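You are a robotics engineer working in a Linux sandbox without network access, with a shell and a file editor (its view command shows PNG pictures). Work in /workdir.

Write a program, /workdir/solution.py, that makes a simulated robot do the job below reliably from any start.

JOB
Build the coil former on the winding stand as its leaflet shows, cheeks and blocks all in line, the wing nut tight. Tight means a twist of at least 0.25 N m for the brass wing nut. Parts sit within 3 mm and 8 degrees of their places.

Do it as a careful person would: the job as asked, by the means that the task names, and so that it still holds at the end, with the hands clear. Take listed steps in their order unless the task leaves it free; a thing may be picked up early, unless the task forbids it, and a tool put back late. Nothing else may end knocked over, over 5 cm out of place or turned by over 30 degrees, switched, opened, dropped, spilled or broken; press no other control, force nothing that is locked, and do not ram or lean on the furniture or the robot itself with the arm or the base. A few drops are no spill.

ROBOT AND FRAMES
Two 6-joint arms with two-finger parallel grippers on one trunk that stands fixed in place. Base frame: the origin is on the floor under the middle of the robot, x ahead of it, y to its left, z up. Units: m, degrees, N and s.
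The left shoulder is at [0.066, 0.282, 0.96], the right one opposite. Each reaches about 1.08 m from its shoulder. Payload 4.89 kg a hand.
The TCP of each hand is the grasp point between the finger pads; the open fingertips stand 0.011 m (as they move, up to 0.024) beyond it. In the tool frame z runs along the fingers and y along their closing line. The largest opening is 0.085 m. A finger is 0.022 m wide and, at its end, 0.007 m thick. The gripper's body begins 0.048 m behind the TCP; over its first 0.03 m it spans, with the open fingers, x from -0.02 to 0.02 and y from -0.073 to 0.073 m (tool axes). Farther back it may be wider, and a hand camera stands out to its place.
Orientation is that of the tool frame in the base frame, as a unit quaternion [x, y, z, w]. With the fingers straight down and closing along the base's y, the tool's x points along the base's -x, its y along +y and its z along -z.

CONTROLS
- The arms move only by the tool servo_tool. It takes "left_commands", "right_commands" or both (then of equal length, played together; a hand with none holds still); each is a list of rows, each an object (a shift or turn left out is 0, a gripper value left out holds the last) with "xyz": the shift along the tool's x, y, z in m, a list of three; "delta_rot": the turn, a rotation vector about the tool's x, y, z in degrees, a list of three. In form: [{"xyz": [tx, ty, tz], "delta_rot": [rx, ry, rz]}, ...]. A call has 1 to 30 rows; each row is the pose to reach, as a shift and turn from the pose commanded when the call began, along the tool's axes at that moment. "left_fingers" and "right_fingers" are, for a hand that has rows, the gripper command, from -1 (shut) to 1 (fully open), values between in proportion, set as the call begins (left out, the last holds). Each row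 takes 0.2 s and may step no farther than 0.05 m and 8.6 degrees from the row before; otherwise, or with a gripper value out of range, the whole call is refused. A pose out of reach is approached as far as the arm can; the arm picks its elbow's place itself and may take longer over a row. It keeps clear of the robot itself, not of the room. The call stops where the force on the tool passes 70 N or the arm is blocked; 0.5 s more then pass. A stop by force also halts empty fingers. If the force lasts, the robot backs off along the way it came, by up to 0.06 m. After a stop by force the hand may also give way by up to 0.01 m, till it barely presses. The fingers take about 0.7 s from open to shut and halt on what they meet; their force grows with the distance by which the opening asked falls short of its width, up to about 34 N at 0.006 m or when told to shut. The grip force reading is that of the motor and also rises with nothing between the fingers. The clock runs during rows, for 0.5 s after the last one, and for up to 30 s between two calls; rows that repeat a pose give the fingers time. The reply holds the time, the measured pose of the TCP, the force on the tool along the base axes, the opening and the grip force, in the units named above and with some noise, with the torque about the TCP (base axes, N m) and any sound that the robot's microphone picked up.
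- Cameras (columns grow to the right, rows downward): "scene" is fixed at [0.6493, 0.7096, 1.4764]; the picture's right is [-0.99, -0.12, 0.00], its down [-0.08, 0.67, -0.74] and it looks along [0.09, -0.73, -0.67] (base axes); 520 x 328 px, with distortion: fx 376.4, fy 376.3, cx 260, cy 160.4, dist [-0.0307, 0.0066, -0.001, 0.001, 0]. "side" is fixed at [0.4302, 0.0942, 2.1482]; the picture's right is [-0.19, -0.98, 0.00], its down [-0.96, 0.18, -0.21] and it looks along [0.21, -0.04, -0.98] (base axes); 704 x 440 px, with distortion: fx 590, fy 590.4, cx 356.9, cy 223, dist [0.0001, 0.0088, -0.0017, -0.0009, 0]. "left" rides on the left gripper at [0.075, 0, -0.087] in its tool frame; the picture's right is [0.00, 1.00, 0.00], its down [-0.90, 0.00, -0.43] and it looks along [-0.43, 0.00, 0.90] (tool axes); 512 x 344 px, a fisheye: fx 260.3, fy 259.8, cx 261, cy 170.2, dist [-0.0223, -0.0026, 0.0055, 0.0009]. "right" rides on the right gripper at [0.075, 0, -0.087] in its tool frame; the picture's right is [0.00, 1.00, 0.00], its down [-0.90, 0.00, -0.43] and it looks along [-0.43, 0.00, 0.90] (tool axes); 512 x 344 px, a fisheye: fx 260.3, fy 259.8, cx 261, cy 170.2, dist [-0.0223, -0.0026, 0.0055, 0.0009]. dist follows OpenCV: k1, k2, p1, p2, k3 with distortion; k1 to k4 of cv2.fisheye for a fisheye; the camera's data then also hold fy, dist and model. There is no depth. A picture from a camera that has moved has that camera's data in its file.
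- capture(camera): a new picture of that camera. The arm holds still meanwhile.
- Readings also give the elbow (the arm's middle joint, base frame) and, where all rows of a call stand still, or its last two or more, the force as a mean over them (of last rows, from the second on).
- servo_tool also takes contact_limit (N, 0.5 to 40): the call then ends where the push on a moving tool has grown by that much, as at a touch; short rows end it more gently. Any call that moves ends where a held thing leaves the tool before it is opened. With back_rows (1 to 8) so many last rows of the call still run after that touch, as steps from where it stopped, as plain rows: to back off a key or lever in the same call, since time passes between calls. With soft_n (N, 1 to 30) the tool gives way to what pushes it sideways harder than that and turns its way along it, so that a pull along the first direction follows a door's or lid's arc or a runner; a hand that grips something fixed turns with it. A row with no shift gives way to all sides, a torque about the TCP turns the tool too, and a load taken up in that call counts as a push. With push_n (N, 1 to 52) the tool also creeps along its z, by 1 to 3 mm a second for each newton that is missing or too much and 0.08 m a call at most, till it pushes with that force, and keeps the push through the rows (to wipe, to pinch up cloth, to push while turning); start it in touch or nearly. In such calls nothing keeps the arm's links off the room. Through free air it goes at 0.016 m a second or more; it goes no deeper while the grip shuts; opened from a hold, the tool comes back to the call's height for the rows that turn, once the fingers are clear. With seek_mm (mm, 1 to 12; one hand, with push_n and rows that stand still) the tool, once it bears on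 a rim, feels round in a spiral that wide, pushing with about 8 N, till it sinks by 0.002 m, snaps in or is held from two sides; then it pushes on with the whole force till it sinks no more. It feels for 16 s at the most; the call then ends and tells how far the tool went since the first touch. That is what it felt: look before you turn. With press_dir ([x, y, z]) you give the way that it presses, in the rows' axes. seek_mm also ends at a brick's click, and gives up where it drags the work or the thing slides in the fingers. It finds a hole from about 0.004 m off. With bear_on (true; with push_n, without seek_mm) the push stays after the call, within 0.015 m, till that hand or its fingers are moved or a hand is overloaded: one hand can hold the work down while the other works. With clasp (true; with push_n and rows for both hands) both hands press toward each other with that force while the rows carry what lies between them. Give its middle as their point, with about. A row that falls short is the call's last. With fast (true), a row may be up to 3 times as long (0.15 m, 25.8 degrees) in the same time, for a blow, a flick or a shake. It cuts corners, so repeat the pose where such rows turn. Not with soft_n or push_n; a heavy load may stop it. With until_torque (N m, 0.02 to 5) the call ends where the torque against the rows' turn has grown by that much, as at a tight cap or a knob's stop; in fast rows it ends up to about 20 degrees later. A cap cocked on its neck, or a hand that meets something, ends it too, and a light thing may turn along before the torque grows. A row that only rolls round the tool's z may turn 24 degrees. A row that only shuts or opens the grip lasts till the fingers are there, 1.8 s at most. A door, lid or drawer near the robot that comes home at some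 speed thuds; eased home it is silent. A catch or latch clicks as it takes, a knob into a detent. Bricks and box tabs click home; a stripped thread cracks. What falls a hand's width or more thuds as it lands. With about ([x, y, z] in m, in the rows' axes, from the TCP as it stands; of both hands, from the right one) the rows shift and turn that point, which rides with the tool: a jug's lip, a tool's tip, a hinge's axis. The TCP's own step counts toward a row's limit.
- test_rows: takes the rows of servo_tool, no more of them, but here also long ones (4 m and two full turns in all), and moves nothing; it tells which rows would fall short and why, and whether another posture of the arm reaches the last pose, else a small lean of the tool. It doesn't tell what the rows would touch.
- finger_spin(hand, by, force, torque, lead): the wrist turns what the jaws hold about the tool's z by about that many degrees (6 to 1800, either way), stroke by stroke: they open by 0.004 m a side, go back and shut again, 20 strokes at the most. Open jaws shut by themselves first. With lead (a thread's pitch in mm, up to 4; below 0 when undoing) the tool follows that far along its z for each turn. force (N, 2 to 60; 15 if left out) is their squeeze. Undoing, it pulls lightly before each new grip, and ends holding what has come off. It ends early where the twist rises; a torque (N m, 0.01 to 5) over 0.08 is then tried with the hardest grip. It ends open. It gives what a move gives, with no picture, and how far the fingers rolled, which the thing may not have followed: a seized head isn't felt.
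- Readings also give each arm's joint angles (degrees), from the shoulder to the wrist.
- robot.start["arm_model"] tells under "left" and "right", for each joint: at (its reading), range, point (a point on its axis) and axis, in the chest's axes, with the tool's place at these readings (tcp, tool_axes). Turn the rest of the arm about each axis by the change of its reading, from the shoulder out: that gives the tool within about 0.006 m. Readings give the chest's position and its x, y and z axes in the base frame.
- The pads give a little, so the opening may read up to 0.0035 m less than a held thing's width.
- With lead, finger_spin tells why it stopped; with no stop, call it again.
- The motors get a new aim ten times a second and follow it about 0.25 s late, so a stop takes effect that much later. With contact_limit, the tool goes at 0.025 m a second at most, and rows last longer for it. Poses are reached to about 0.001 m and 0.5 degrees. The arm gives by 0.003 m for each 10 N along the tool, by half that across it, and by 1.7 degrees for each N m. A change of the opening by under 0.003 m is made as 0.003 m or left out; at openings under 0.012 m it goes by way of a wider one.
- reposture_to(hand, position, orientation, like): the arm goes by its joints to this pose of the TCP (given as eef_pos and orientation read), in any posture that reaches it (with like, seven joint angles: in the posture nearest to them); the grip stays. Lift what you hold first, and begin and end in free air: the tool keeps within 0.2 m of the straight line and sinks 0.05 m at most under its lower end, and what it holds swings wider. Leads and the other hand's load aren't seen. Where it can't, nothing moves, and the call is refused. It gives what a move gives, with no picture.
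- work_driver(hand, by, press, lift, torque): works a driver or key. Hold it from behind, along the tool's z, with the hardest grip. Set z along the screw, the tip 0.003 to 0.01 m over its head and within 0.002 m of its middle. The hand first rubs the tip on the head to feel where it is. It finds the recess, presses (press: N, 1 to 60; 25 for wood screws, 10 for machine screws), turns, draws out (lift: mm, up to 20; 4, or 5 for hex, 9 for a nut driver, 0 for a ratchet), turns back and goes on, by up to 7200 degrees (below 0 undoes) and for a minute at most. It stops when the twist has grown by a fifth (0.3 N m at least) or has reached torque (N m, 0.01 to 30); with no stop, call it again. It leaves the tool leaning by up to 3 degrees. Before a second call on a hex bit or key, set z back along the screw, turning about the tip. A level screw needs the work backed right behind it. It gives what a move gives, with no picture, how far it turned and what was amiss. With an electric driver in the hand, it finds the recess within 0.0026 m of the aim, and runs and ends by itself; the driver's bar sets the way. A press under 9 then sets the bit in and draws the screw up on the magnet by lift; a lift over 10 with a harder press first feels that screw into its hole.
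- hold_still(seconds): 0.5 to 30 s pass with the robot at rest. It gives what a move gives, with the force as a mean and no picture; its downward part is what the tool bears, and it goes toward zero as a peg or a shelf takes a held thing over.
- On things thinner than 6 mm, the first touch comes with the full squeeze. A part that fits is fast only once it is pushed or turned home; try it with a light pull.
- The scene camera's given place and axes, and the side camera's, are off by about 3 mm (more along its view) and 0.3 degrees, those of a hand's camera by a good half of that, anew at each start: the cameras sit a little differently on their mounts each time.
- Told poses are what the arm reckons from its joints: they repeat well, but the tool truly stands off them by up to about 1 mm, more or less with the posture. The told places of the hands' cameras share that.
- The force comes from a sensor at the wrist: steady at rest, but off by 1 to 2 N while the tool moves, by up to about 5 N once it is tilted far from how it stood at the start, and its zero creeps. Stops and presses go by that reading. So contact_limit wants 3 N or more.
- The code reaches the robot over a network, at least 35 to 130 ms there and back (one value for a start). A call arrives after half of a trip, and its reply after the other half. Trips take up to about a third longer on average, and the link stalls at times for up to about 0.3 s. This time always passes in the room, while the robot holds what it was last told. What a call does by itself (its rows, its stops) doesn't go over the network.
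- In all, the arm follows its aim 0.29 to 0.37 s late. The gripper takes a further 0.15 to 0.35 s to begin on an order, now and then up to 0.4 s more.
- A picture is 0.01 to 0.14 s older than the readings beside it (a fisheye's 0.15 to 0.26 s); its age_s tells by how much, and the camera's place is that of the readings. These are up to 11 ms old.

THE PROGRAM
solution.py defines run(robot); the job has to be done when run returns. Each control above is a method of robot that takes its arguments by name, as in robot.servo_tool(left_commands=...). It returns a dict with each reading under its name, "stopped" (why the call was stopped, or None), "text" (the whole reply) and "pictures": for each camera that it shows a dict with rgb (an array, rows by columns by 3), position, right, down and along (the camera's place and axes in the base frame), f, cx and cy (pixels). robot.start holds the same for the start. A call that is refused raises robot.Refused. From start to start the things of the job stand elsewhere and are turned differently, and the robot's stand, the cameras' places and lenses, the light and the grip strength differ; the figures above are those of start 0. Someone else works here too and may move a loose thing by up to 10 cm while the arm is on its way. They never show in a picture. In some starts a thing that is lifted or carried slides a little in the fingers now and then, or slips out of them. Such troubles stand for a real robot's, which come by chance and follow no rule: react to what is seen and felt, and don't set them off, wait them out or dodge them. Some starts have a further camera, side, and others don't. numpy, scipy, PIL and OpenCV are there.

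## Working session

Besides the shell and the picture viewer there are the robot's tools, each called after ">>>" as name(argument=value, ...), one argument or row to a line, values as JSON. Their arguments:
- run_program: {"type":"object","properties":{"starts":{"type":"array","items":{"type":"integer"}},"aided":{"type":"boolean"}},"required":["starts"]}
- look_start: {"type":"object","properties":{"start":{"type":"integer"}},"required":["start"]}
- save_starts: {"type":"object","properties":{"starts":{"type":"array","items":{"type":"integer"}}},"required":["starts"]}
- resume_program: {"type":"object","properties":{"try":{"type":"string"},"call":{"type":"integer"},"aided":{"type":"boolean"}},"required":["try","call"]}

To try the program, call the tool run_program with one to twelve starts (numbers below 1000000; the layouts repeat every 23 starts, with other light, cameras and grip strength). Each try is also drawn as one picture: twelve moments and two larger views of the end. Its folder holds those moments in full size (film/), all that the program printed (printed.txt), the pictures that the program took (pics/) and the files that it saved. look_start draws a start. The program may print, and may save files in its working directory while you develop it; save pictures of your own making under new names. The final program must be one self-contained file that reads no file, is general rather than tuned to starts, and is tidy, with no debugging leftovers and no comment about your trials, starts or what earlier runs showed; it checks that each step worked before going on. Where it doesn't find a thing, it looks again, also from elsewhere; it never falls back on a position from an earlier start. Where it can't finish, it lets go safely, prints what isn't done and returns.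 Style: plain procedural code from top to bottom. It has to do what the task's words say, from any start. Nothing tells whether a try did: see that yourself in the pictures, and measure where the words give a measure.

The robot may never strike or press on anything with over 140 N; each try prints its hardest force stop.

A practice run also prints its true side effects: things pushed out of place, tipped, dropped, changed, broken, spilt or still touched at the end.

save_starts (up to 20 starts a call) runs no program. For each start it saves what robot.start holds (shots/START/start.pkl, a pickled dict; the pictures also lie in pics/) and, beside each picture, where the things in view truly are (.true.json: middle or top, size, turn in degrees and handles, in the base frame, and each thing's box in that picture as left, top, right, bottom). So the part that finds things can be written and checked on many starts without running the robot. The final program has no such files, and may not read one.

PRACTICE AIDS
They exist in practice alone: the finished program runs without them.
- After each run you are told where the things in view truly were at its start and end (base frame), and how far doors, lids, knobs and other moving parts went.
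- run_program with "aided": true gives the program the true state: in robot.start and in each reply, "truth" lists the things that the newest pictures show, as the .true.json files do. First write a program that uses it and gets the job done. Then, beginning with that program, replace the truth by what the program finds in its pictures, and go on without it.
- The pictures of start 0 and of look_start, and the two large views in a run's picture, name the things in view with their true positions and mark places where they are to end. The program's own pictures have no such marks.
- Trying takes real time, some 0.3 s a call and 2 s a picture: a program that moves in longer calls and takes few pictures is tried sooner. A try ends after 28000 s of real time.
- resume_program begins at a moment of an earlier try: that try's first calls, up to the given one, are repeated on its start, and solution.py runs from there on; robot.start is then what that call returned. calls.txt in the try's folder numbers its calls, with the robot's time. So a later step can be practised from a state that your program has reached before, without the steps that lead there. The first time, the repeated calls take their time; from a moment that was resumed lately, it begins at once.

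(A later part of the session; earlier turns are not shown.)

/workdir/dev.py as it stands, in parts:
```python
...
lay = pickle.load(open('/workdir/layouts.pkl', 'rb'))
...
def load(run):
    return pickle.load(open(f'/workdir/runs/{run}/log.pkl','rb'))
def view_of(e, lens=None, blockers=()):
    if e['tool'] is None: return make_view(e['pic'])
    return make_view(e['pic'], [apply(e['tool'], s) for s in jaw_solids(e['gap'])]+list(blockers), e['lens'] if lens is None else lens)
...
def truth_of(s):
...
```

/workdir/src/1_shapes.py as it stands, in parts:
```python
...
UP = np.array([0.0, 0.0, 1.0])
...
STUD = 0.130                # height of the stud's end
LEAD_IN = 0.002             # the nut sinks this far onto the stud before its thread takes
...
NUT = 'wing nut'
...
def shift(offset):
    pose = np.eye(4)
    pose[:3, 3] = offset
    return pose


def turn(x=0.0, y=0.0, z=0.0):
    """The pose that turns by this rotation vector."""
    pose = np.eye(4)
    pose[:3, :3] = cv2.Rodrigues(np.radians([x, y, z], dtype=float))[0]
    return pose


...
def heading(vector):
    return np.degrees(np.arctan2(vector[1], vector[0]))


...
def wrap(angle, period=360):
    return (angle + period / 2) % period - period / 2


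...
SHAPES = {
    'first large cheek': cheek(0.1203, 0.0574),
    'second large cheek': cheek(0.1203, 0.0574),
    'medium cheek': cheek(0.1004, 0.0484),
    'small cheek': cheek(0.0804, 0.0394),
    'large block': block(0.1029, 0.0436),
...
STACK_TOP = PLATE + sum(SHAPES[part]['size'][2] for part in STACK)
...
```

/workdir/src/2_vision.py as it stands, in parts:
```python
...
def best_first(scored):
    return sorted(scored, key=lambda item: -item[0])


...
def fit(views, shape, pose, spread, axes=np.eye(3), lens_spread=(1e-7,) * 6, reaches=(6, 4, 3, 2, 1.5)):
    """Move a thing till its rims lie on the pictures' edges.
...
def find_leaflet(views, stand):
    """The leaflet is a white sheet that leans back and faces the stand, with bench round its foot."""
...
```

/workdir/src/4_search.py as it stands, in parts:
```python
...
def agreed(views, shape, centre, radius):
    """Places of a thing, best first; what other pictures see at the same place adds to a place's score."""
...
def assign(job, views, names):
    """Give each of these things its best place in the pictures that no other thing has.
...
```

```bash
cd /workdir && cat src/5_plan.py src/6_job.py
```

```text
# ---------------------------------------------------------------- choosing a grip

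def grip_width(name):
    return SPAN if name == NUT else SHAPES[name]['size'][1]


def neighbours(job, name):
    """The obstacles round a part that rise above its underside."""
    foot = foot_of(name, job['places'][name])
    return [(faces, low, high) for faces, low, high in obstacles(job, [name]) if high[2] > foot + 0.0025]


def finger_floor(job, name):
    """How low the fingertips may go beside a part: past its underside only where its edges overhang."""
    pose, (length, width, _) = job['places'][name], SHAPES[name]['size']
    beside = apply(pose, [(x, side * (width / 2 + out), -0.007) for x in np.linspace(-0.4, 0.4, 7) * length
                          for side in (-1, 1) for out in (0, 0.008, 0.017)])
    overhangs = beside[:, 2].min() > BENCH + BOARD and clearance(obstacles(job, [name]), beside) > 0.002
    return max(BENCH, foot_of(name, pose)) + (-0.007 if overhangs and tilt_of(pose) < 3 else 0.0015)


def grips(job, name):
    """Ways to take a part across its width, or the nut by its wing tips, as (cost, tool pose).

    The closing line is level and the hand leans about it; a negative lean puts its camera over the part.
    """
    pose, (length, _, height), floor = job['places'][name], SHAPES[name]['size'], finger_floor(job, name)
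    level, yaws, offsets, best_lean = height / 2, (0, 180), (0, 0.14, -0.14, 0.26, -0.26), -30
    if name == NUT:
        level, yaws, offsets, best_lean, height = WING_TIP, (90, 270), (0,), 40, 0.005
    elif name == 'collar':
        yaws, offsets = np.arange(0, 360, 30) - heading(pose[:, 0]) * (tilt_of(pose) < 45), (0,)
    pad = np.array(list(itertools.product(np.linspace(-0.011, 0.011, 23), [0], np.linspace(0, -0.03, 31))))
    pad += UP * tip_depth(grip_width(name))
    for yaw, lean, offset in itertools.product(yaws, (-48, -40, -30, -20, -10, 0, 10, 20, 30, 40), offsets):
        line = pose @ turn(z=yaw) @ shift([offset * length, 0, level])
        slope = abs(line[2, 1])
        middle = line[:3, 3] - UP * slope * grip_width(name) / 2
        points = apply(turn(y=-lean) @ DOWN, pad)
        rise = max(floor - middle[2], -0.01) - points[:, 2].min()
        touching = points[abs(points[:, 2] + rise) <= height / 2]
        if slope < 0.42 and len(touching):
            place = turn(z=heading(line[:, 1]) - 90) @ shift([-touching[:, 0].mean(), 0, rise])
            cost = abs(abs(lean) - abs(best_lean)) / 30 + 0.6 * (lean * best_lean < 0) + 6 * abs(offset) + slope
            yield cost + 3 * ramp(len(touching), 60, 10), shift(middle) @ place @ turn(y=-lean) @ DOWN


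def seat_of(job, hand, name):
    """Where a part belongs, as this arm sees the stand. The nut's is where its thread begins."""
    below = sum(SHAPES[part]['size'][2] for part in PARTS[:PARTS.index(name)])
    return job['stands'][hand] @ shift(UP * (STUD - LEAD_IN if name == NUT else PLATE + below))


def seats(job, hand, name):
    """The ways a part may sit on the stand, as (cost, pose)."""
    if hand not in job['stands']:
        return []
    return [(0, seat_of(job, hand, name) @ turn(z=yaw)) for yaw in range(0, 360, 20 if name in ('collar', NUT) else 180)]


def bench_room(job, points):
    """How far points lie inside the part of the bench on which things have been seen to stand."""
    sides = ConvexHull(np.vstack(job['bench'])[:, :2]).equations
    return -(points[..., :2] @ sides[:, :2].T + sides[:, 2]).max(axis=-1)


def free_spots(job, name, near):
    """Roomy points of the bench within easy reach, best first."""
    hulls = obstacles(job, [name])
    steps = np.arange(-0.5, 0.5, 0.03)
    grid = apply(job['places']['stand'], list(itertools.product(steps, steps, [0]))) * LEVEL + UP * BENCH
    spots = []
    for spot in grid[bench_room(job, grid) > 0.03]:
        far = min(norm((spot - arm_base(hand))[:2]) for hand in job['stands'])
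        spots.append((clearance(hulls, spot[None], 0.06) - 0.4 * max(0, far - 0.72)
                      - 0.05 * norm(spot - near[:3, 3]), spot))
    return [spot for _, spot in best_first(spots)]


def stopovers(job, hand, name, near):
    """Places to lay a part down for a better grip, as (cost, pose): its length, or the wings, toward the arm."""
    rest = turn(z=-90) @ SHAPES[NUT]['rests'][0] if name == NUT else np.eye(4)
    return [(4 + rank / 5 + abs(wrap(yaw, SHAPES[name]['period'])) / 45,
             shift(spot) @ turn(z=heading(outward(hand, spot)) + yaw) @ rest)
            for rank, spot in enumerate(free_spots(job, name, near)[:3]) for yaw in range(0, 360, 30)]


def is_on_stand(job, pose):
    return norm((pose - job['places']['stand'])[:2, 3]) < 0.01


def over_stud(job, pose):
    """The same pose just above the stud's end, where it lies on the stand; else a little above its place."""
    height = job['places']['stand'][2, 3] + STUD + 0.008 - pose[2, 3] if is_on_stand(job, pose) else 0.03
    return shift(UP * height) @ pose


def best_goal(job, hulls, hand, name, held, goals, limit=np.inf):
    """The least awkward of these places for a held part, as (cost, pose); the pose is None if none will do.

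    One picture tells a part's distance poorly, so on the stand the camera should see it from above.
    """
    best = limit, None
    slant = np.degrees(np.arccos(unit((inv(held) @ CAMERA)[:3, 3])[2]))
    for cost, goal in sorted(goals, key=lambda item: item[0]):
        tool = goal @ inv(held)
        lean = 180 - tilt_of(tool)
        cost += 2 * ramp(lean, 50, 80) + abs(posture(hand, tool)[1]) / 1000
        cost += is_on_stand(job, goal) * ramp(slant, 25, 75) * (8 if name == NUT else 0.5)
        if lean < 80 and cost < best[0]:
            cost += strain([], hand, over_stud(job, goal) @ inv(held), 0)
            cost += strain(hulls, hand, tool, grip_width(name) + 0.014) if cost < best[0] else 0
            if cost < best[0]:
                best = cost, goal
    return best


def best_grip(job, name):
    """The best way to take a part to its seat, or else to a better place: (hand, tool pose, opening), or None."""
    pose = job['places'][name]
    hulls, round_it = obstacles(job, [name] + job['mounted']), neighbours(job, name)
    least, best = np.inf, None
    for hand in hands_for(pose[:3, 3]):
        goals = seats(job, hand, name) + stopovers(job, hand, name, pose)
        for cost, tool in sorted(grips(job, name), key=lambda item: item[0]):
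            cost += 0.3 * (not is_near(tool, tool_of(job, hand), 0.06, 8))
            if cost < least:
                extra, gap = min((strain(round_it, hand, tool, grip_width(name) + slack) + tight, grip_width(name) + slack)
                                 for slack, tight in ((0.018, 0), (0.008, 0.5)))
                if cost + extra < least:
                    onward, goal = best_goal(job, hulls, hand, name, inv(tool) @ pose, goals, least - cost - extra)
                    if goal is not None:
                        least, best = cost + extra + onward, (hand, tool, gap)
    return best


def on_edge(name, pose):
    return name != NUT and tilt_of(pose) > 60


def drag_ways(job, name):
    """Shifts along which a part is free to slide, as (gain, shift): to more room, and off what it leans on."""
    pose, hulls = job['places'][name], neighbours(job, name)
    body = apply(pose, skin(SHAPES[name]['solids'], 0.008))
    downhill = pose[:3, 2] * LEVEL * (name != NUT)
    yaws, lengths = ((90, 270), (0.04,)) if on_edge(name, pose) else (range(0, 360, 15), (0.04, 0.08))
    for yaw, length in itertools.product(yaws, lengths):
        way = turn(z=heading(pose[:, 0]) + yaw)[:3, 0] * length
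        rooms = [clearance(hulls, body + way * share) for share in np.linspace(0, 1, 9)]
        free = on_edge(name, pose) or min(rooms[1:]) >= min(rooms[0] - 0.002, 0.006)
        if free and bench_room(job, pose[:3, 3] + way) > min(0, bench_room(job, pose[:3, 3])):
            helps = best_grip(dict(job, places={**job['places'], name: shift(way) @ pose}), name) is not None
            room = clearance(hulls, (body + way) * LEVEL + UP * BENCH)
            yield 3 * helps + 60 * room + 3 * unit(way) @ downhill, way


def best_drag(job, name):
    """How shut fingertips can best move a part to where it can be taken: (hand, tool pose, shift), or None.

    They start on top of the part, or beside its upper edge where it has to be pushed over.
    """
    pose, hulls, ways = job['places'][name], neighbours(job, name), list(drag_ways(job, name))
    offsets = np.array([0] if name in ('collar', NUT) else [0, 0.3, -0.3]) * SHAPES[name]['size'][0]
    leans = (0, 20, -20, 40, -40, -50, -60, -68)
    least, best = np.inf, None
    for offset, hand, yaw, lean in itertools.product(offsets, SIDES, range(0, 360, 20), leans):
        top = np.r_[apply(pose, [offset, 0, 0.005])[:2], corners_of(name, pose)[:, 2].max()]
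        tool = shift(top) @ turn(z=yaw) @ turn(y=-lean) @ DOWN @ shift([-0.011 * np.sign(lean), 0, -tip_depth(0)])
        cost = abs(lean) / 40 + abs(posture(hand, tool)[1]) / 500 + 4 * bool(offset) + strain(hulls, hand, tool, 0)
        for gain, way in best_first((gain - 20 * way @ outward(hand, top), way) for gain, way in ways):
            start = shift(-0.6 * way - UP * 0.006) @ tool if on_edge(name, pose) else tool
            if cost - gain < least and all(strain(hulls, hand, shift(way * share) @ start, 0) < 3
                                           for share in (0.1, 0.5, 1)):
                least, best = cost - gain, (hand, start, way)
    return best


# ---------------------------------------------------------------- handling the parts

def feel_to(job, hand, goal, stride=0.002, beyond=0.0, limit=4):
    """Move slowly to a goal and so far below it, and stop at a touch. Returns how far above the goal that was."""
    go_straight(job, hand, shift(UP * -beyond) @ goal, stride, contact_limit=limit)
    return (tool_of(job, hand) - goal)[2, 3]


def drag(job, name, plan):
    """Slide a part that no grip can take by pressing the shut fingertips on it, or push it over if it is on edge."""
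    hand, tool, way = plan
    before = job['places'][name]
    travel(job, hand, shift(UP * 0.04) @ tool, WIDEST)
    if lies_still(job, hand, name) and norm((job['places'][name] - before)[:2, 3]) < 0.01:
        tool = shift((job['places'][name] - before)[:3, 3]) @ tool
        go_straight(job, hand, shift(UP * 0.02) @ tool)
        set_gap(job, hand, 0)
        if on_edge(name, before):
            ready, manner = feel_to(job, hand, tool) < 0.002, {'contact_limit': 4}
        else:
            sink = np.ptp(corners_of(name, before)[:, 2]) / 2 + 0.003
            ready = feel_to(job, hand, tool, 0.0012, sink) < 0.004 and job['readings']['stopped']
            manner = {'push_n': 6, 'press_dir': (-tool[2, :3]).tolist(), 'contact_limit': 20}
        if ready:
            go_straight(job, hand, shift(way) @ tool_of(job, hand), 0.004, **manner)
            job['places'][name] = shift(way) @ job['places'][name]
        raise_by(job, hand, 0.04, 0.01)


def approach(job, name, plan):
    """Bring a hand over a part, and see that it lies there still. Returns the corrected plan, or None."""
    for _ in range(3):
        hand, tool, gap = plan
        travel(job, hand, shift(UP * 0.035) @ tool, gap)
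        if not lies_still(job, hand, name):
            relocate(job, name, job['places'][name])
            break
        plan = best_grip(job, name)
        if plan is None or plan[0] == hand and is_near(tool, plan[1], 0.012, 12):
            return plan
    return None


def holds(job, hand):
    """Whether the fingers squeeze something as wide as the part that they should hold."""
    return abs(gap_of(job, hand) - grip_width(job['held'][0])) < 0.0045 and reading(job, hand, 'grip_force') > 5


def pick(job, name, plan):
    """Take a part. Returns the hand that has lifted it, or None."""
    plan = approach(job, name, plan)
    if plan is None:
        return None
    hand, tool, gap = plan
    go_straight(job, hand, shift(UP * 0.025) @ tool, gap=gap)
    if feel_to(job, hand, tool, 0.003) < 0.004:
        job['held'] = name, inv(tool_of(job, hand)) @ job['places'][name]
        set_gap(job, hand, 0)
        if holds(job, hand):
            job['places'].pop(name)
            raise_by(job, hand, 0.03, 0.008)
            return hand
        job['held'] = None
        set_gap(job, hand, gap)
    raise_by(job, hand, 0.04, 0.01)
    return None


def inspect_grip(job, hand):
    """See how the held part sits in the fingers: as high as it was taken, unless it has slid. False if unclear."""
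    name, held = job['held']
    view, tool = look(job, hand), tool_of(job, hand)
    seen, pose, _ = fit([view], SHAPES[name], tool @ held, (0.003, 0.003, 0.00005, 0.5, 0.5, 2))
    first = seen  # DEV
    if seen < 0.75:
        pad = UP * (tip_depth(grip_width(name)) - 0.006)
        guesses = [tool @ shift([x, 0, z]) @ about(pad, turn(y=angle)) @ held
                   for x, z, angle in itertools.product((0, 0.007, -0.007), (0, 0.005), (0, 14, -14))]
        fits = [fit([view], SHAPES[name], guess, (0.005, 0.001, 0.003, 1, 5, 2), tool[:3, :3],
                    reaches=(12, 8, 6, 4, 3, 2, 1.5))[:2] for guess in guesses]
        seen, pose = best_first(fits + [(seen + 0.08, pose)])[0]
    job['held'] = name, inv(tool) @ pose
    say(f'  {name} {hand} lean {np.degrees(np.arcsin(-tool[2, 0])):.0f}: seen {first:.2f} {seen:.2f} change', (job['held'][1] - held)[:3, 3] * 1000, turn_of(job['held'][1] @ inv(held)), 'y', job['held'][1][1:2, 3] * 1000)  # DEV
    return seen > 0.4


def let_go(job, hand):
    """Open the fingers and lift them clear of the part."""
    name, held = job['held']
    job['places'][name], job['held'] = tool_of(job, hand) @ held, None
    set_gap(job, hand, gap_of(job, hand) + 0.014)
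    raise_by(job, hand, (over_stud(job, job['places'][name]) - job['places'][name])[2, 3] + 0.02, 0.012)


def lower_onto_seat(job, hand, seat, may_seek):
    """Slide the held part down the arbor, giving way to its chamfers. True once it lies on its seat."""
    name, held = job['held']
    goal, hover = seat @ inv(held), over_stud(job, seat) @ inv(held)
    go_straight(job, hand, hover, 0.006)
    free, short = reading(job, hand, 'force'), [np.inf, np.inf]
    while len(short) < 10 and holds(job, hand):
        short.append(feel_to(job, hand, goal, 0.0012, 0.004, 7))
        say('    stop', (tool_of(job, hand) - seat @ inv(held))[:3, 3] * 1000, reading(job, hand, 'force') - free, bool(job['readings']['stopped']))  # DEV
        if short[-1] < 0.0025 and holds(job, hand):
            return True
        if short[-1] > short[-3] - 0.0005:
            if not may_seek:
                break
            may_seek = False
            follow(job, hand, [tool_of(job, hand)] * 3, push_n=8, seek_mm=4, press_dir=(-goal[2, :3]).tolist())
            goal = shift((tool_of(job, hand) - goal)[:3, 3] * LEVEL) @ goal
        aside = (tool_of(job, hand) - goal)[:3, 3] + 0.0002 * (reading(job, hand, 'force') - free)
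        goal = shift(np.clip(aside, -0.001, 0.001) * LEVEL) @ goal
        go_straight(job, hand, shift(UP * ((tool_of(job, hand) - goal)[2, 3] + 0.0005)) @ goal)
    raise_by(job, hand, (hover - tool_of(job, hand))[2, 3] + 0.004, 0.004)
    return False


def lower_onto_stud(job, hand, seat):
    """Lower the nut till it touches the stud. That fixes its height, so a picture tells whether it is centred."""
    held = job['held'][1]
    go_straight(job, hand, over_stud(job, seat) @ inv(held), 0.006)
    short = feel_to(job, hand, seat @ inv(held), 0.001, 0.006)
    if job['readings']['stopped'] and holds(job, hand):
        view, tool = look(job, hand), tool_of(job, hand)
        seen, pose, _ = fit([view], SHAPES[NUT], shift(UP * -short) @ tool @ held, (0.003, 0.003, 0.0001, 2, 2, 2))
        job['held'] = NUT, inv(tool) @ pose
        print(f'  touch short {short * 1000:.1f} seen {seen:.2f}', (pose - seat)[:3, 3] * 1000, round(tilt_of(pose), 1))  # DEV
        if seen > 0.5 and is_near(pose, seat, 0.0012, 8):
            return True
    raise_by(job, hand, 0.015, 0.004)
    return False


def put_down(job, hand):
    """Lay what is still held on a free spot of the bench, turned for a good grip if the hand can do that."""
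    name, held = job['held']
    now = tool_of(job, hand) @ held
    if set_gap(job, hand, 0) > 0.002:
        goal = best_goal(job, obstacles(job), hand, name, held, stopovers(job, hand, name, now))[1]
        if goal is None:
            goal = shift(free_spots(job, name, now)[0] - np.r_[now[:2, 3], foot_of(name, now)]) @ now
        travel(job, hand, shift(UP * 0.05) @ goal @ inv(held))
        if not job['readings']['stopped']:
            feel_to(job, hand, goal @ inv(held), beyond=0.004)
            let_go(job, hand)
    job['held'] = None


def see_on_stand(job, hand, name):
    """Look from two sides whether a part is threaded on the stand. Returns its height there, or None."""
    stand, shape = job['stands'][hand], SHAPES[name]
    lowest, highest, enough = (inv(stand) @ seat_of(job, hand, name))[2, 3], SHOULDER, 0.6
    if name == NUT:
        lowest, highest, enough = STACK_TOP, STUD, 0.45
    views = list(filter(None, [look_at(job, apply(stand, UP * STUD), 0.13, [hand], yaw) for yaw in (45, -45)]))
    fits = [fit(views, shape, stand @ shift(UP * height) @ turn(z=angle), (0.001, 0.001, 0.003, 0.3, 0.3, 10))[:2]
            for height in np.linspace(lowest, highest, 3) for angle in range(0, 180, 15)]
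    for seen, pose in best_first(fits):
        height = (inv(stand) @ pose)[2, 3]
        if seen > 0.45: print(f'  on stand {name} {seen:.2f}', brief(inv(stand) @ pose))  # DEV
        if seen > enough and height > lowest - 0.003 and colour_share(views[0], shape, pose) > 0.3:
            job['places'][name] = pose
            return height
    return None


def deliver(job, hand):
    """Thread the held part onto the stand. False where it was lost, or had to be laid down for another grip."""
    name, missed = job['held'][0], False
    for _ in range(5):
        held = job['held'][1]
        seat = best_goal(job, obstacles(job, job['mounted']), hand, name, held, seats(job, hand, name))[1]
        if seat is None or not holds(job, hand):
            break
        travel(job, hand, shift(UP * 0.02) @ over_stud(job, seat) @ inv(held))
        if not holds(job, hand) or not inspect_grip(job, hand):
            break
        if is_near(held, job['held'][1], 0.005, 5):
            if lower_onto_stud(job, hand, seat) if name == NUT else lower_onto_seat(job, hand, seat, missed):
                let_go(job, hand)
                return True
            missed = True
    put_down(job, hand)
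    return False


def find_fallen(job, hand, name):
    """Look for a part that has left the fingers. True if it has fallen onto its seat."""
    near, seat = shift(tool_of(job, hand)[:3, 3]), seat_of(job, hand, name)
    if norm((near - seat)[:2, 3]) < 0.05 and see_on_stand(job, hand, name) is not None:
        return any(is_near(job['places'][name], pose, 0.002, 10) for _, pose in seats(job, hand, name))
    relocate(job, name, near)
    return False


def mount(job, name):
    """Bring a part to its seat on the stand. One that no grip takes is first slid to a better place."""
    misses = 0
    for _ in range(16):
        if name not in job['places']:
            survey(job)
        if name not in job['places']:
            raise RuntimeError(f'the {name} is nowhere to be seen')
        plan = best_grip(job, name) if misses < 3 else None
        if plan is None:
            plan, misses = best_drag(job, name), 0
            if plan:
                drag(job, name, plan)
            relocate(job, name, job['places'][name])
            if not plan and name in job['places'] and not (best_grip(job, name) or best_drag(job, name)):
                raise RuntimeError(f'no hand can get at the {name}')
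            continue
        hand = pick(job, name, plan)
        misses = 0 if hand else misses + 1
        if hand and (deliver(job, hand) or name not in job['places'] and find_fallen(job, hand, name)):
            job['mounted'].append(name)
            return
    raise RuntimeError(f'the {name} would not go onto the stand')
```

```bash
cd /workdir && cat src/7_nut.py src/8_run.py devtail.py dev.py both.sh tr.sh; for f in t_hand.py t_cal.py t_onstand.py t_survey.py t_recheck.py; do echo "#### $f"; cat $f; done; ls runs
```

```text
# ---------------------------------------------------------------- the wing nut

FORK = 0.029                # opening at which the fingers drive the wings without clamping the boss
SLACK = 42                  # the wings trail the fingers by this angle
CLEAR = 0.068               # opening at which the fingers pass the wings
STROKE_END = 115            # roll of the wrist at the end of a stroke
TIGHT = 0.45                # twist in N m that the nut is given, well over the 0.25 asked


def fork_pose(job, hand, height):
    """The pose that straddles a nut at this height on the stand; it leans no more than the reach demands."""
    wings = apply(job['stands'][hand], UP * (height + 0.016))
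    upright = shift(wings + UP * (tip_depth(FORK) - 0.01)) @ DOWN
    poses = [about(wings, leaning(hand, wings, lean)) @ upright for lean in range(20)]
    return next((pose for pose in poses if posture(hand, pose)[0] > 0.006), poses[-1])


def fork_cost(job, hand):
    fork = fork_pose(job, hand, STUD)
    hulls = obstacles(job, ['stand'] + PARTS)
    return 180 - tilt_of(fork) + max(strain(hulls, hand, rolled(hand, fork, roll), CLEAR) for roll in range(-160, 130, 40))


def rolled(hand, tool, roll):
    return tool @ turn(z=roll - posture(hand, tool)[1])


def roll_to(job, hand, fork, roll, stride, **options):
    start = posture(hand, tool_of(job, hand))[1]
    rolls = np.linspace(start, roll, 2 + int(abs(roll - start) / stride))
    return follow(job, hand, [rolled(hand, fork, angle) for angle in rolls], **options)


def twist_home(job, hand, fork, idle):
    """Turn on by single degrees till the wrist feels the full twist. False if the nut still runs freely."""
    for step in range(25):
        twist = reading(job, hand, 'ft_torque')[2] - idle
        if twist > TIGHT:
            print('  twist', round(twist, 2), step)  # DEV
            return True
        if step > 8 and twist < 0.1:
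            break
        follow(job, hand, [rolled(hand, fork, posture(hand, tool_of(job, hand))[1] + 1.2)] * 3)
    return False


def run_down(job, hand, height):
    """Screw the nut down by half turns, slowly where it nears the collar. True once it bears the full twist."""
    fork = fork_pose(job, hand, height)
    wings = posture(hand, fork)[1] + heading((inv(fork) @ job['places'][NUT])[:, 0])
    wings = wrap(wings + 70, 180) - 70
    travel(job, hand, shift(UP * 0.03) @ rolled(hand, fork, wings), CLEAR)
    tight, astride = False, feel_to(job, hand, rolled(hand, fork, wings), 0.003) < 0.003
    while astride and not tight and height > STACK_TOP - 0.003:
        fork, idle = fork_pose(job, hand, max(height, STACK_TOP)), reading(job, hand, 'ft_torque')[2]
        set_gap(job, hand, FORK)
        if not roll_to(job, hand, fork, STROKE_END, 20 if height > STACK_TOP + 0.0025 else 2.5, until_torque=0.3):
            tight = twist_home(job, hand, fork, idle)
        reached = posture(hand, tool_of(job, hand))[1]
        roll_to(job, hand, fork, reached - 10, 20)
        set_gap(job, hand, CLEAR)
        if tight or reached < STROKE_END - 30:
            break
        height -= PITCH * (reached - SLACK - wings) / 360
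        wings = reached - SLACK - 180
        roll_to(job, hand, fork, wings, 20)
    raise_by(job, hand, 0.04, 0.012)
    return tight


def fasten_nut(job):
    """Set the nut on the stud and screw it down till it is both tight and seen to sit on the collar."""
    hand = min(job['stands'], key=lambda hand: fork_cost(job, hand))
    tight = False
    for _ in range(7):
        if NUT not in job['mounted']:
            mount(job, NUT)
        height = see_on_stand(job, hand, NUT)
        if height is None:
            job['mounted'].remove(NUT)
            job['places'].pop(NUT)
        elif tight and height < STACK_TOP + 0.0025:
            return
        else:
            tight = run_down(job, hand, height)
    raise RuntimeError('the wing nut does not come down tight on the collar')


# ---------------------------------------------------------------- the job

def build(job):
    find_stand(job)
    for hand in SIDES:
        measure_stand(job, hand)
    if not job['stands']:
        raise RuntimeError('neither hand gets a clear view of the stand')
    survey(job)
    job['bench'] = [corners_of(name, pose) for name, pose in job['places'].items() if name not in MARGINS]
    for name in STACK:
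        mount(job, name)
    fasten_nut(job)


def withdraw(job):
    """Lay down what is still held and take the working hand away."""
    hand = job['working']
    if job['held']:
        put_down(job, hand)
    if hand:
        park(job, hand)


def run(robot):
    job = {'robot': robot, 'readings': dict(robot.start),
           'places': {},        # where each thing is, by its name
           'bench': [],         # points that are known to lie on the bench
           'stands': {},        # the stand as each arm sees it
           'lenses': {hand: np.eye(4) for hand in SIDES},
           'working': None,     # the hand that is not parked
           'held': None,        # the name of the part in that hand, and its pose in the tool frame
           'mounted': []}
    try:
        build(job)
        print('The coil former is built and its wing nut is tight.')
    except (RuntimeError, robot.Refused) as trouble:
        left = [f'mounting the {name}' for name in PARTS if name not in job['mounted']]
        print(f"Stopped: {trouble}. Not done: {', '.join(left + ['tightening the wing nut'])}.")
    try:
        withdraw(job)
    except (RuntimeError, robot.Refused) as trouble:
        print(f'The hand could not be taken clear: {trouble}.')


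# ================= development only
import pickle, time, traceback
np.set_printoptions(precision=1, suppress=True, linewidth=200)
LOG = []
TXT = open('trace.txt', 'w')
def say(*a): print(*a, file=TXT, flush=True)
_look = look
def look(job, camera):
    view = _look(job, camera)
    who = [f.name for f in traceback.extract_stack()[-4:-1]]
    rec = {k: v for k, v in view.items() if k not in ('colours', 'clear', 'pose')}
    rec['rgb'] = view['rgb'].astype(np.uint8)
    LOG.append(dict(who=who, camera=camera, pic=rec, lens=job['lenses'].get(camera), places=dict(job['places']), held=job['held'], stands=dict(job['stands']),
                    tool=tool_of(job, camera) if camera in SIDES else None, gap=gap_of(job, camera) if camera in SIDES else None, call=CALLS[0], truth=TRUTH[0]))
    say(f'   [look {len(LOG) - 1} call {CALLS[0]}] {camera} {who}')
    return view
CALLS = [0]; TRUTH = [None]
class Counter:
    def __init__(self, robot): self._r = robot
    def __getattr__(self, k):
        v = getattr(self._r, k)
        if k in ('start', 'Refused'): return v
        def f(**a):
            CALLS[0] += 1
            r = v(**a)
            if 'thud' in r['text'] or 'crack' in r['text'] or 'left the' in r['text']: print('  !! call', CALLS[0], [l for l in r['text'].split('\n') if 'thud' in l or 'crack' in l or 'left the' in l])
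            if k == 'capture': TRUTH[0] = r.get('truth')
            if k == 'servo_tool' and (r['stopped'] or VERBOSE[0] or 'out of reach' in r['text'] or 'thud' in r['text']):
                h = 'left' if 'left_commands' in a else 'right'
                extra = [l for l in r['text'].split('\n') if not l.startswith(('left_', 'right_', 'chest', 't:')) and 'allow a turn' not in l]
                say(f'   [call {CALLS[0]}] t', r['t'], h, len(a[h + '_commands']), r[h + '_eef_pos'], 'F', r[h + '_force'], 'T', r[h + '_ft_torque'], 'gap', r[h + '_finger_gap'], r[h + '_grip_force'], 'j7', r[h + '_joint angles'][-1], ' '.join(extra)[:200])
            return r
        return f
VERBOSE = [0]
def brief(x):
    if isinstance(x, np.ndarray) and x.shape == (4, 4): return f'<{x[:3, 3] * 1000} yaw {heading(x[:, 0]):.1f} tilt {tilt_of(x):.1f}>'
    if isinstance(x, dict): return 'view' if 'rgb' in x else 'job' if 'robot' in x else 'shape' if 'solids' in x else '{' + ', '.join(f'{k}: {brief(v)}' for k, v in x.items()) + '}'
    if isinstance(x, (list, tuple)): return '[' + ', '.join(brief(v) for v in x[:6]) + ']'
    if isinstance(x, (float, np.floating)): return f'{x:.4f}'
    return str(x)
def trace(name, verbose=False):
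    if name not in globals(): return
    g = globals()[name]
    def f(*a, **k):
        VERBOSE[0] += verbose
        try: r = g(*a, **k)
        finally: VERBOSE[0] -= verbose
        if name in ('relocate', 'drag', 'put_down'): print('  *', name, [v for v in a if isinstance(v, str)], CALLS[0])
        say(f'{name}({", ".join(v for v in a if isinstance(v, str))}) @{CALLS[0]} -> {brief(r)}')
        return r
    globals()[name] = f
TRACE = ['best_grip', 'best_drag', 'recheck', 'pick', 'inspect_grip', 'mount', 'survey', 'relocate', 'put_down']; TRACE_V = ['deliver', 'drag', 'feel_to', 'set_gap', 'run_down']
for n in TRACE: trace(n)
for n in TRACE_V: trace(n, True)
_run = run
def run(robot):
    t = time.time(), time.process_time()
    try: _run(Counter(robot))
    finally:
        pickle.dump(LOG, open('log.pkl', 'wb'))
        print('calls', CALLS[0], 'looks', len(LOG), 'real', round(time.time() - t[0]), 'cpu', round(time.process_time() - t[1]))
_mount = mount
def mount(job, name):
    def dump(tag): pickle.dump({k: v for k, v in job.items() if k not in ('robot', 'readings')}, open(f'job_{CALLS[0]}.pkl', 'wb'))
    dump(0); _mount(job, name); dump(1)
import pickle, glob, json, os, time, sys
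for f in sorted(glob.glob('/workdir/src/[0-9]*.py')): exec(compile(open(f).read(), f, 'exec'))
from vis0 import sheet
np.set_printoptions(precision=2, suppress=True, linewidth=220)
lay = pickle.load(open('/workdir/layouts.pkl', 'rb'))
def short(n): return {'brass wing nut': NUT, 'steel clamp collar': 'collar', 'ribbed parts board':'board','coil former leaflet':'leaflet','white wire spool':'spool'}.get(n, n.replace(' former', ''))
def overlay(view, shape, pose, scale=4, pad=10, size=None):
    P, E, n, d, c, _ = find_edges(view, shape, pose, 1.5); uv = project(view, P)
    lo = np.clip(uv.min(0) - pad, 0, np.array(view['rgb'].shape[1::-1])-20).astype(int); hi = np.maximum((uv.max(0) + pad).astype(int),lo+20)
    im = view['rgb'][lo[1]:hi[1], lo[0]:hi[0]].astype(np.uint8)
    if size: scale = size / max(im.shape)
    im = cv2.resize(im, None, fx=scale, fy=scale, interpolation=cv2.INTER_CUBIC)
    for p, w in zip(uv, c):
        if w > 0: cv2.circle(im, tuple(np.round((p - lo + .5) * scale - .5).astype(int).tolist()), 1 if scale>2.5 else 0, (0, 255, 0) if w > .5 else (0, 160, 255), -1)
    return im
def start_views(d):
    out = {}
    for cam, pic in d['pictures'].items():
        b = []
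        if cam in ('left', 'right'):
            T = shift(d[cam + '_eef_pos']); T[:3, :3] = Rotation.from_quat(d[cam + '_orientation']).as_matrix()
            b = [apply(T, s) for s in jaw_solids(.085)]
        out[cam] = make_view(pic, b)
    return out

def load(run):
    return pickle.load(open(f'/workdir/runs/{run}/log.pkl','rb'))
def view_of(e, lens=None, blockers=()):
    if e['tool'] is None: return make_view(e['pic'])
    return make_view(e['pic'], [apply(e['tool'], s) for s in jaw_solids(e['gap'])]+list(blockers), e['lens'] if lens is None else lens)
def brief(x): return f'<{(x[:3, 3]*1000).round(1)} yaw {heading(x[:, 0]):.1f} tilt {tilt_of(x):.1f}>'
def truth_of(s):
    out={}
    for t in lay[s%23][2]:
        n=short(t['name'])
        if n=='large cheek': n='second large cheek' if 'first large cheek' in out else 'first large cheek'
        out[n]=np.array(t['centre'])
    st=lay[s%23]; R=turn(z=round(st[1]/90)*90-90)
    for n,p in {'blue carton':(.73,-.47),'red carton':(.88,-.5),'spool':(1.15,-.28)}.items(): out[n]=st[0]+apply(R,[p[0]-.85,p[1]-.01,0])
    out['board']=np.mean([v for k,v in out.items() if 'cheek' in k],axis=0)
    return out
#!/bin/bash
# both.sh script runs... : split over two cores
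export OMP_NUM_THREADS=1 OPENBLAS_NUM_THREADS=1
s=$1; shift; n=$(( ($# + 1) / 2 ))
python3 $s "${@:1:$n}" > /tmp/o1.txt 2>&1 & python3 $s "${@:$((n+1))}" > /tmp/o2.txt 2>&1; wait; cat /tmp/o1.txt /tmp/o2.txt
#!/bin/bash
grep -v '^best_grip' runs/$1/trace.txt | sed -e 's/(\(left\|right\) hand): the force on the tool changed.*/touch/' -e 's/; the commanded pose.*//' | cut -c1-230
#### t_hand.py
exec(open('dev.py').read())
L=load(sys.argv[1]); print({h:brief(p) for h,p in L[-1]['stands'].items()}); ims=[]
for h in SIDES:
    l=[e['lens'] for e in L if e['camera']==h][-1]; print(h,l[:3,3]*1000,turn_of(l))
seen=set()
for i,e in enumerate(L):
    if 'inspect_grip' in e['who'] and (e['held'][0] not in seen or len(sys.argv)>2):
        n,held=e['held']; seen.add(n); v=view_of(e); im=cv2.resize(e['pic']['rgb'][90:344,110:410],None,fx=2,fy=2,interpolation=cv2.INTER_CUBIC)
        for sh,p,c in((SHAPES['stand'],e['stands'][e['camera']],(0,255,255)),(SHAPES[n],e['tool']@held,(0,255,0))):
            for q in project(v,find_edges(v,sh,p,1.5)[0]): cv2.circle(im,tuple(np.round((q-[110,90]+.5)*2-.5).astype(int).tolist()),0,c,-1)
        cv2.putText(im,f"{i} {e['camera']} {n}",(3,14),0,.5,(255,255,0)); ims.append(im)
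sheet(ims,'v/a.png',1800)
#### t_cal.py
exec(open('dev.py').read())
for run in sys.argv[1:]:
    run=os.path.basename(run); L=load(run); s=int(run.split('start')[1]); line=run
    for h in SIDES:
        M=[e for e in L if 'measure_stand' in e['who'] and e['camera']==h]
        vs=[view_of(e,np.eye(4)) for e in M]
        seen, stand, lens = fit(vs, SHAPES['stand'], M[0]['places']['stand'], (0.02, 0.02, 0.0002, 0.02, 0.02, 20), lens_spread=(0.001, 0.001, 0.002, 0.15, 0.15, 0.15), reaches=(16, 12, 8, 6, 4, 3, 2, 2, 1.5))
        old=L[-1]['stands'][h]
        line+=f' | {h[0]} {len(M)} {seen:.2f} old {(old[:2,3]-lay[s%23][0][:2])*1000} new {(stand[:2,3]-lay[s%23][0][:2])*1000} {stand[2,3]*1000-730:.1f} lens {(lens[:3,3]*1000).round(1)} {turn_of(lens)}'
    print(line)
#### t_onstand.py
exec(open('dev.py').read())
ims=[]
for run in sys.argv[1:]:
    run=os.path.basename(run)
    if not os.path.exists(f'runs/{run}/log.pkl'): continue
    L=load(run)
    for i,e in enumerate(L):
        if 'see_on_stand' in e['who'] and 'fasten_nut' in e['who']:
            v=view_of(e); stand=e['stands'][e['camera']]
            fits = best_first([fit([v], SHAPES[NUT], stand @ shift(UP * height) @ turn(z=angle),(0.0001, 0.0001, 0.003, 0.3, 0.3, 10))[:2] for height in np.linspace(STACK_TOP,STUD, 3) for angle in range(0, 180, 15)])
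            s,p=fits[0]; wrong=max([a for a,q in fits if abs(wrap(heading(q[:,0])-heading(p[:,0]),180))>20 or abs(q[2,3]-p[2,3])>.003])
            tr=[(t['centre'],t.get('yaw_deg',t.get('turn'))) for t in (e['truth'] or []) if 'nut' in t['name']]
            print(run,i,e['camera'],f'{s:.2f} wrong {wrong:.2f} colour {colour_share(v,SHAPES[NUT],p):.2f}',brief(inv(stand)@p),tr)
            ims.append(overlay(v,SHAPES[NUT],p,size=250,pad=20))
sheet(ims,'v/a.png')
#### t_survey.py
exec(open('dev.py').read())
if os.environ.get('X'): exec(open(os.environ['X']).read())
res=[]
for run in sys.argv[1:]:
    run=os.path.basename(run); L=load(run); tr=truth_of(int(run.split('start')[1]))
    S=[e for e in L if 'survey' in e['who']][:3]
    vs=[view_of(e) for e in S]; st=S[-1]['places']['stand']; line=''; t=time.time()
    job={'places':{k:S[-1]['places'][k] for k in ('stand','leaflet')},'mounted':[]}
    vs=[past_the_stack(job,v) for v in vs]
    for n in SHAPES:
        if n in('second large cheek','stand','leaflet','spool'): continue
        T=[tr[k] for k in tr if k==n or 'large cheek' in n and 'large cheek' in k]
        c=agreed(vs,SHAPES[n],st[:3,3],.58)
        ok=[min(norm((p[:3,3]-q)[:2]) for q in T)<.025 for s,p in c]
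        free=[s for (s,p),o in zip(c,ok) if not o and not is_taken(job,n,p) and min(norm((p[:3,3]-q)[:2]) for k,q in tr.items() if k!='board')>.025]
        line+=f" {''.join(w[0] for w in n.split())}:"+('+'.join(f'{s:.2f}'+'e'*int(on_edge(n,p)) for (s,p),o in zip(c,ok) if o) or '----')+'/'+f"{max([s for (s,p),o in zip(c,ok) if not o]+[0]):.2f}/{max(free+[0]):.2f}".replace('0.','.')
    print(f'{run:14}',line,round(time.time()-t),flush=True)
#### t_recheck.py
exec(open('dev.py').read())
for r in sys.argv[1:]:
    r=os.path.basename(r); L=load(r)
    tr=open(f'runs/{r}/trace.txt').read().split('\n')
    for k,l in enumerate(tr):
        nx=[m for m in tr[k+1:k+40] if not m.startswith('  recheck')][:1]
        if '[look' in l and nx and nx[0].startswith('recheck'):
            i=int(l.split()[1]); name=nx[0][8:].split(')')[0]; e=L[i]; v=view_of(e); job={'places':dict(e['places'])}
            job['mounted']=[n for n in PARTS if n in job['places'] and n!=name and is_on_stand(job,job['places'][n])]
            eye=v['pose'][:3,3]; d=(v['pose']@turn(x=-8))[:3,2]; near=job['places'].get(name,shift(eye+d*(BENCH-eye[2])/d[2]))
            if 'relocate' in l: job['places'].pop(name,None)
            t=time.time(); out=[]; say=lambda *a: out.append(' '.join(map(str,a)))
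            ok=recheck(job,v,name,near,0.14 if 'relocate' in l or 'assign' in l else 0.03)
            T=[np.array(t['centre']) for t in e['truth'] or [] if short(t['name'])==name.replace('first ','').replace('second ','')]
            err=f"err {min(norm(apply(job['places'][name],UP*SHAPES[name]['size'][2]/2)-c) for c in T)*1000:.0f}" if ok and T else 'err -'
            print(r,i,'reloc' if 'relocate' in l else 'assign' if 'assign' in l else 'close','was',nx[0].split()[-1],'now',ok,err,out[-1] if ok else (name,out[:1]))
003_start0
004_start0
005_start0
006_start0
007_start0
009_start0
009_start15
009_start3
010_start20
010_start4
010_start6
010_start8
011_start0
012_start0
013_start0
014_start15
014_start20
014_start3
014_start4
015_start15
015_start17
015_start20
015_start3
015_start4
015_start6
016_start1
016_start2
016_start5
016_start7
016_start8
016_start9
017_start2
018_start2301
018_start2302
018_start2304
018_start2305
018_start2307
018_start2308
018_start2309
018_start2310
018_start2311
018_start2312
018_start2313
018_start2314
019_start2301
019_start2313
```

```bash
cd /workdir && cat > t_thr.py <<'EOF'
exec(open('dev.py').read())
for run in sys.argv[1:]:
    run=os.path.basename(run); L=load(run); s=int(run.split('start')[1]); line=run+' '
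    # find_stand
    F=[e for e in L if 'find_stand' in e['who']]
    vs=[view_of(e) for e in F]
    c=agreed(vs,SHAPES['stand'],(0.75,0),0.55)
    line+=f"stand {c[0][0]:.2f}/{(c[1][0] if len(c)>1 else 0):.2f} err {norm(c[0][1][:2,3]-lay[s%23][0][:2])*1000:.0f} "
    sc,lf=find_leaflet(vs,c[0][1]); old=L[-1]['places']['leaflet']
    line+=f"leaf {sc:.2f} d {norm((lf-old)[:3,3])*1000:.0f} "
    job={'places':{'stand':c[0][1],'leaflet':lf},'mounted':[]}
    assign(job,vs,['spool']); tr=truth_of(s)
    line+=f"spool {norm((job['places']['spool'][:3,3]-tr['spool'])[:2])*1000:.0f} " if 'spool' in job['places'] else 'spool - '
    line+='| grip '
    for e in L:
        if 'inspect_grip' in e['who']:
            n,held=e['held']; v=view_of(e)
            seen,pose,_=fit([v],SHAPES[n],e['tool']@held,(0.003, 0.003, 0.00005, 0.5, 0.5, 2))
            line+=f"{''.join(w[0] for w in n.split())}:{seen:.2f} ".replace('0.','.')
    O=[e for e in L if 'see_on_stand' in e['who'] and 'fasten_nut' in e['who']]
    line+='| on '
    for e in O:
        v=view_of(e); stand=e['stands'][e['camera']]
        fits = best_first([fit([v], SHAPES[NUT], stand @ shift(UP * height) @ turn(z=angle),(0.001, 0.001, 0.003, 0.3, 0.3, 10))[:2] for height in np.linspace(STACK_TOP,STUD, 3) for angle in range(0, 180, 15)])
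        sc,p=fits[0]; wrong=max([a for a,q in fits if abs(wrap(heading(q[:,0])-heading(p[:,0]),180))>20 or abs(q[2,3]-p[2,3])>.003])
        line+=f"{sc:.2f}/{wrong:.2f}@{(inv(stand)@p)[2,3]*1000:.1f} "
    for e in L:
        if 'lower_onto_stud' in e['who']:
            v=view_of(e); n,held=e['held']; p=e['tool']@held; seat=e['stands'][e['camera']]@shift(UP*(STUD-LEAD_IN))
            seen,pose,_=fit([v],SHAPES[NUT],shift(UP*(seat-p)[2,3])@p,(0.003, 0.003, 0.0001, 2, 2, 2))
            line+=f"| stud {seen:.2f} {(pose-seat)[:2,3]*1000}"
    print(line,flush=True)
EOF
time ./both.sh t_thr.py runs/018_* runs/016_* runs/015_*
```

```text
018_start2301 stand 1.62/0.05 err 6 leaf 0.63 d 0 spool 7 | grip flc:.93 lb:.97 slc:.71 slc:.49 | on 
018_start2302 stand 1.60/0.17 err 4 leaf 0.53 d 0 spool 3 | grip flc:.97 lb:.99 slc:.91 mb:1.00 mc:.96 sb:.96 sc:.88 sc:.85 c:.88 wn:.53 | on 0.70/0.63@126.7 0.75/0.67@126.6 0.70/0.59@118.8 0.73/0.61@118.1 | stud 0.65 [ 0.17 -0.22]
018_start2304 stand 1.37/0.16 err 3 leaf 0.65 d 0 spool 6 | grip flc:.88 lb:.98 slc:.74 mb:.78 mc:.93 sb:.99 sc:.97 c:.76 wn:.61 | on 0.76/0.61@125.8 0.84/0.72@126.1 0.71/0.69@118.5 0.79/0.64@118.4 | stud 0.56 [-0.27 -0.42]
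018_start2305 stand 1.59/0.16 err 3 leaf 0.69 d 0 spool 3 | grip flc:.66 lb:.49 slc:.61 slc:.47 slc:.92 mb:.76 mc:.67 sb:.90 sc:.74 c:.78 wn:.67 | on 0.77/0.69@127.0 0.75/0.70@125.7 | stud 0.71 [ 0.3  -0.76]
018_start2307 stand 1.59/0.19 err 3 leaf 0.64 d 0 spool 12 | grip flc:.94 lb:1.00 slc:.93 mb:1.00 mc:.89 sb:.95 sc:.96 c:.89 wn:.59 | on 0.70/0.57@125.4 0.75/0.67@126.5 0.71/0.62@118.1 0.71/0.58@118.5 | stud 0.67 [ 0.37 -0.53]
018_start2308 stand 1.52/0.21 err 5 leaf 0.70 d 0 spool 5 | grip flc:.92 lb:.99 slc:.92 mb:.89 mc:.89 sb:.96 sc:.83 sc:.86 c:.94 wn:.64 | on 0.78/0.69@128.2 0.70/0.65@127.3 0.82/0.71@119.0 0.77/0.61@117.4 | stud 0.61 [-0.23 -0.3 ]
018_start2309 stand 1.52/0.17 err 5 leaf 0.56 d 0 spool 5 | grip flc:.96 lb:.90 slc:.48 mb:.96 mc:.94 sb:.89 sc:.84 c:.83 wn:.54 | on 0.82/0.65@128.4 0.77/0.68@128.1 0.74/0.65@119.8 0.66/0.62@119.4 | stud 0.61 [-0.27 -0.4 ]
018_start2310 stand 1.43/0.07 err 7 leaf 0.74 d 0 spool 5 | grip flc:.59 lb:.83 slc:.73 mb:.99 mc:.77 sb:.94 sc:.74 sc:.82 c:.84 wn:.68 | on 0.76/0.65@126.2 0.80/0.70@126.4 0.75/0.68@117.6 0.66/0.62@117.5 | stud 0.75 [-0.39  0.74]
018_start2311 stand 1.59/0.15 err 5 leaf 0.74 d 1 spool 5 | grip flc:.88 lb:.93 slc:.91 mb:.99 mc:.94 sb:.96 sc:.90 sc:.89 c:.81 wn:.53 | on 0.68/0.61@127.0 0.73/0.63@128.3 0.75/0.61@118.3 0.79/0.65@120.1 | stud 0.60 [-0.67 -0.07]
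018_start2312 stand 1.59/0.09 err 6 leaf 0.60 d 1 spool 7 | grip flc:.65 lb:.91 slc:.13 slc:.80 mb:.92 mc:.26 mc:.99 sb:.93 sc:.76 c:.89 wn:.64 | on 0.71/0.69@126.7 0.85/0.65@127.7 0.70/0.63@117.6 0.73/0.61@119.6 | stud 0.56 [-0.51  0.02]
018_start2313 stand 1.41/0.15 err 4 leaf 0.61 d 0 spool 4 | grip flc:.79 lb:.98 slc:.57 slc:.79 mb:.97 mc:.75 sb:1.00 sc:.86 sc:.88 c:.82 wn:.60 | on 0.80/0.67@127.2 0.76/0.71@126.6 0.73/0.73@118.7 0.73/0.62@114.3 | stud 0.65 [-0.19 -0.12]
018_start2314 stand 1.34/0.04 err 6 leaf 0.67 d 0 spool 7 | grip flc:.93 lb:.85 slc:.92 mb:.91 mc:.93 | on 
016_start1 stand 1.45/0.19 err 5 leaf 0.57 d 3 spool 11 | grip flc:.87 lb:.94 slc:.97 mb:.97 mc:.84 sb:.95 sb:.96 sc:.92 sc:.91 c:.86 wn:.63 | on 0.69/0.61@127.3 0.71/0.60@127.2 0.75/0.64@117.5 | stud 0.69 [-0.66  0.38]
016_start2 stand 1.51/0.18 err 2 leaf 0.71 d 0 spool 1 | grip flc:.95 lb:.35 lb:.93 slc:.98 | on 
016_start5 stand 1.48/0.09 err 8 leaf 0.47 d 0 spool 3 | grip flc:.20 flc:.88 lb:.98 | on 
016_start7 stand 1.47/0.07 err 1 leaf 0.75 d 0 spool 2 | grip flc:.90 lb:.83 slc:.66 slc:.29 slc:.93 mb:1.00 mc:.79 mc:.68 sb:.94 | on 
016_start8 stand 1.56/0.22 err 4 leaf 0.64 d 1 spool 13 | grip flc:.58 lb:.98 slc:.83 mb:.96 mc:.51 mc:.89 sb:.82 sc:.85 | on 
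016_start9 stand 1.51/0.73 err 3 leaf 0.48 d 0 spool 3 | grip flc:.99 flc:.59 flc:.96 lb:.92 slc:.96 | on 
015_start15 stand 1.54/0.09 err 3 leaf 0.79 d 0 spool 4 | grip flc:.97 lb:.98 slc:.76 mb:.98 mc:.94 sb:.97 sc:.79 c:.85 wn:.63 | on 0.74/0.49@126.5 0.73/0.60@118.3 
015_start17 stand 1.46/0.17 err 4 leaf 0.52 d 0 spool 4 | grip flc:.37 flc:.95 flc:.98 lb:.57 slc:.62 mb:.65 mc:.72 sb:.76 sc:.76 sc:.26 sc:.94 c:.77 wn:.64 | on 0.79/0.61@125.9 0.72/0.69@117.5 
015_start20 stand 1.61/0.12 err 1 leaf 0.69 d 0 spool 826 | grip flc:.97 lb:.98 slc:.95 mb:.97 mc:.96 sb:.99 sc:.84 c:.78 wn:.76 | on 0.70/0.53@126.6 0.77/0.62@118.2 
015_start3 stand 1.65/0.10 err 5 leaf 0.55 d 0 spool 832 | grip flc:.55 lb:.97 slc:.54 mb:.89 mc:.92 sb:.84 sc:.84 c:.80 wn:.59 | on 0.77/0.58@127.8 0.73/0.61@117.4 
015_start4 stand 1.52/0.28 err 3 leaf 0.51 d 0 spool 3 | grip flc:.97 lb:.92 slc:.86 mb:.71 mc:.96 sb:.86 sc:.77 c:.79 wn:.68 wn:.68 | on 0.45/0.45@114.3 0.45/0.42@120.5 
015_start6 stand 1.59/0.08 err 1 leaf 0.49 d 6 spool 2 | grip flc:.93 lb:.99 slc:.85 mb:.87 mc:.84 sb:.94 sc:.84 c:.84 wn:.55 | on 0.77/0.63@127.0 0.67/0.62@118.7 
real	0m38.548s
user	1m6.403s
sys	0m0.309s
```

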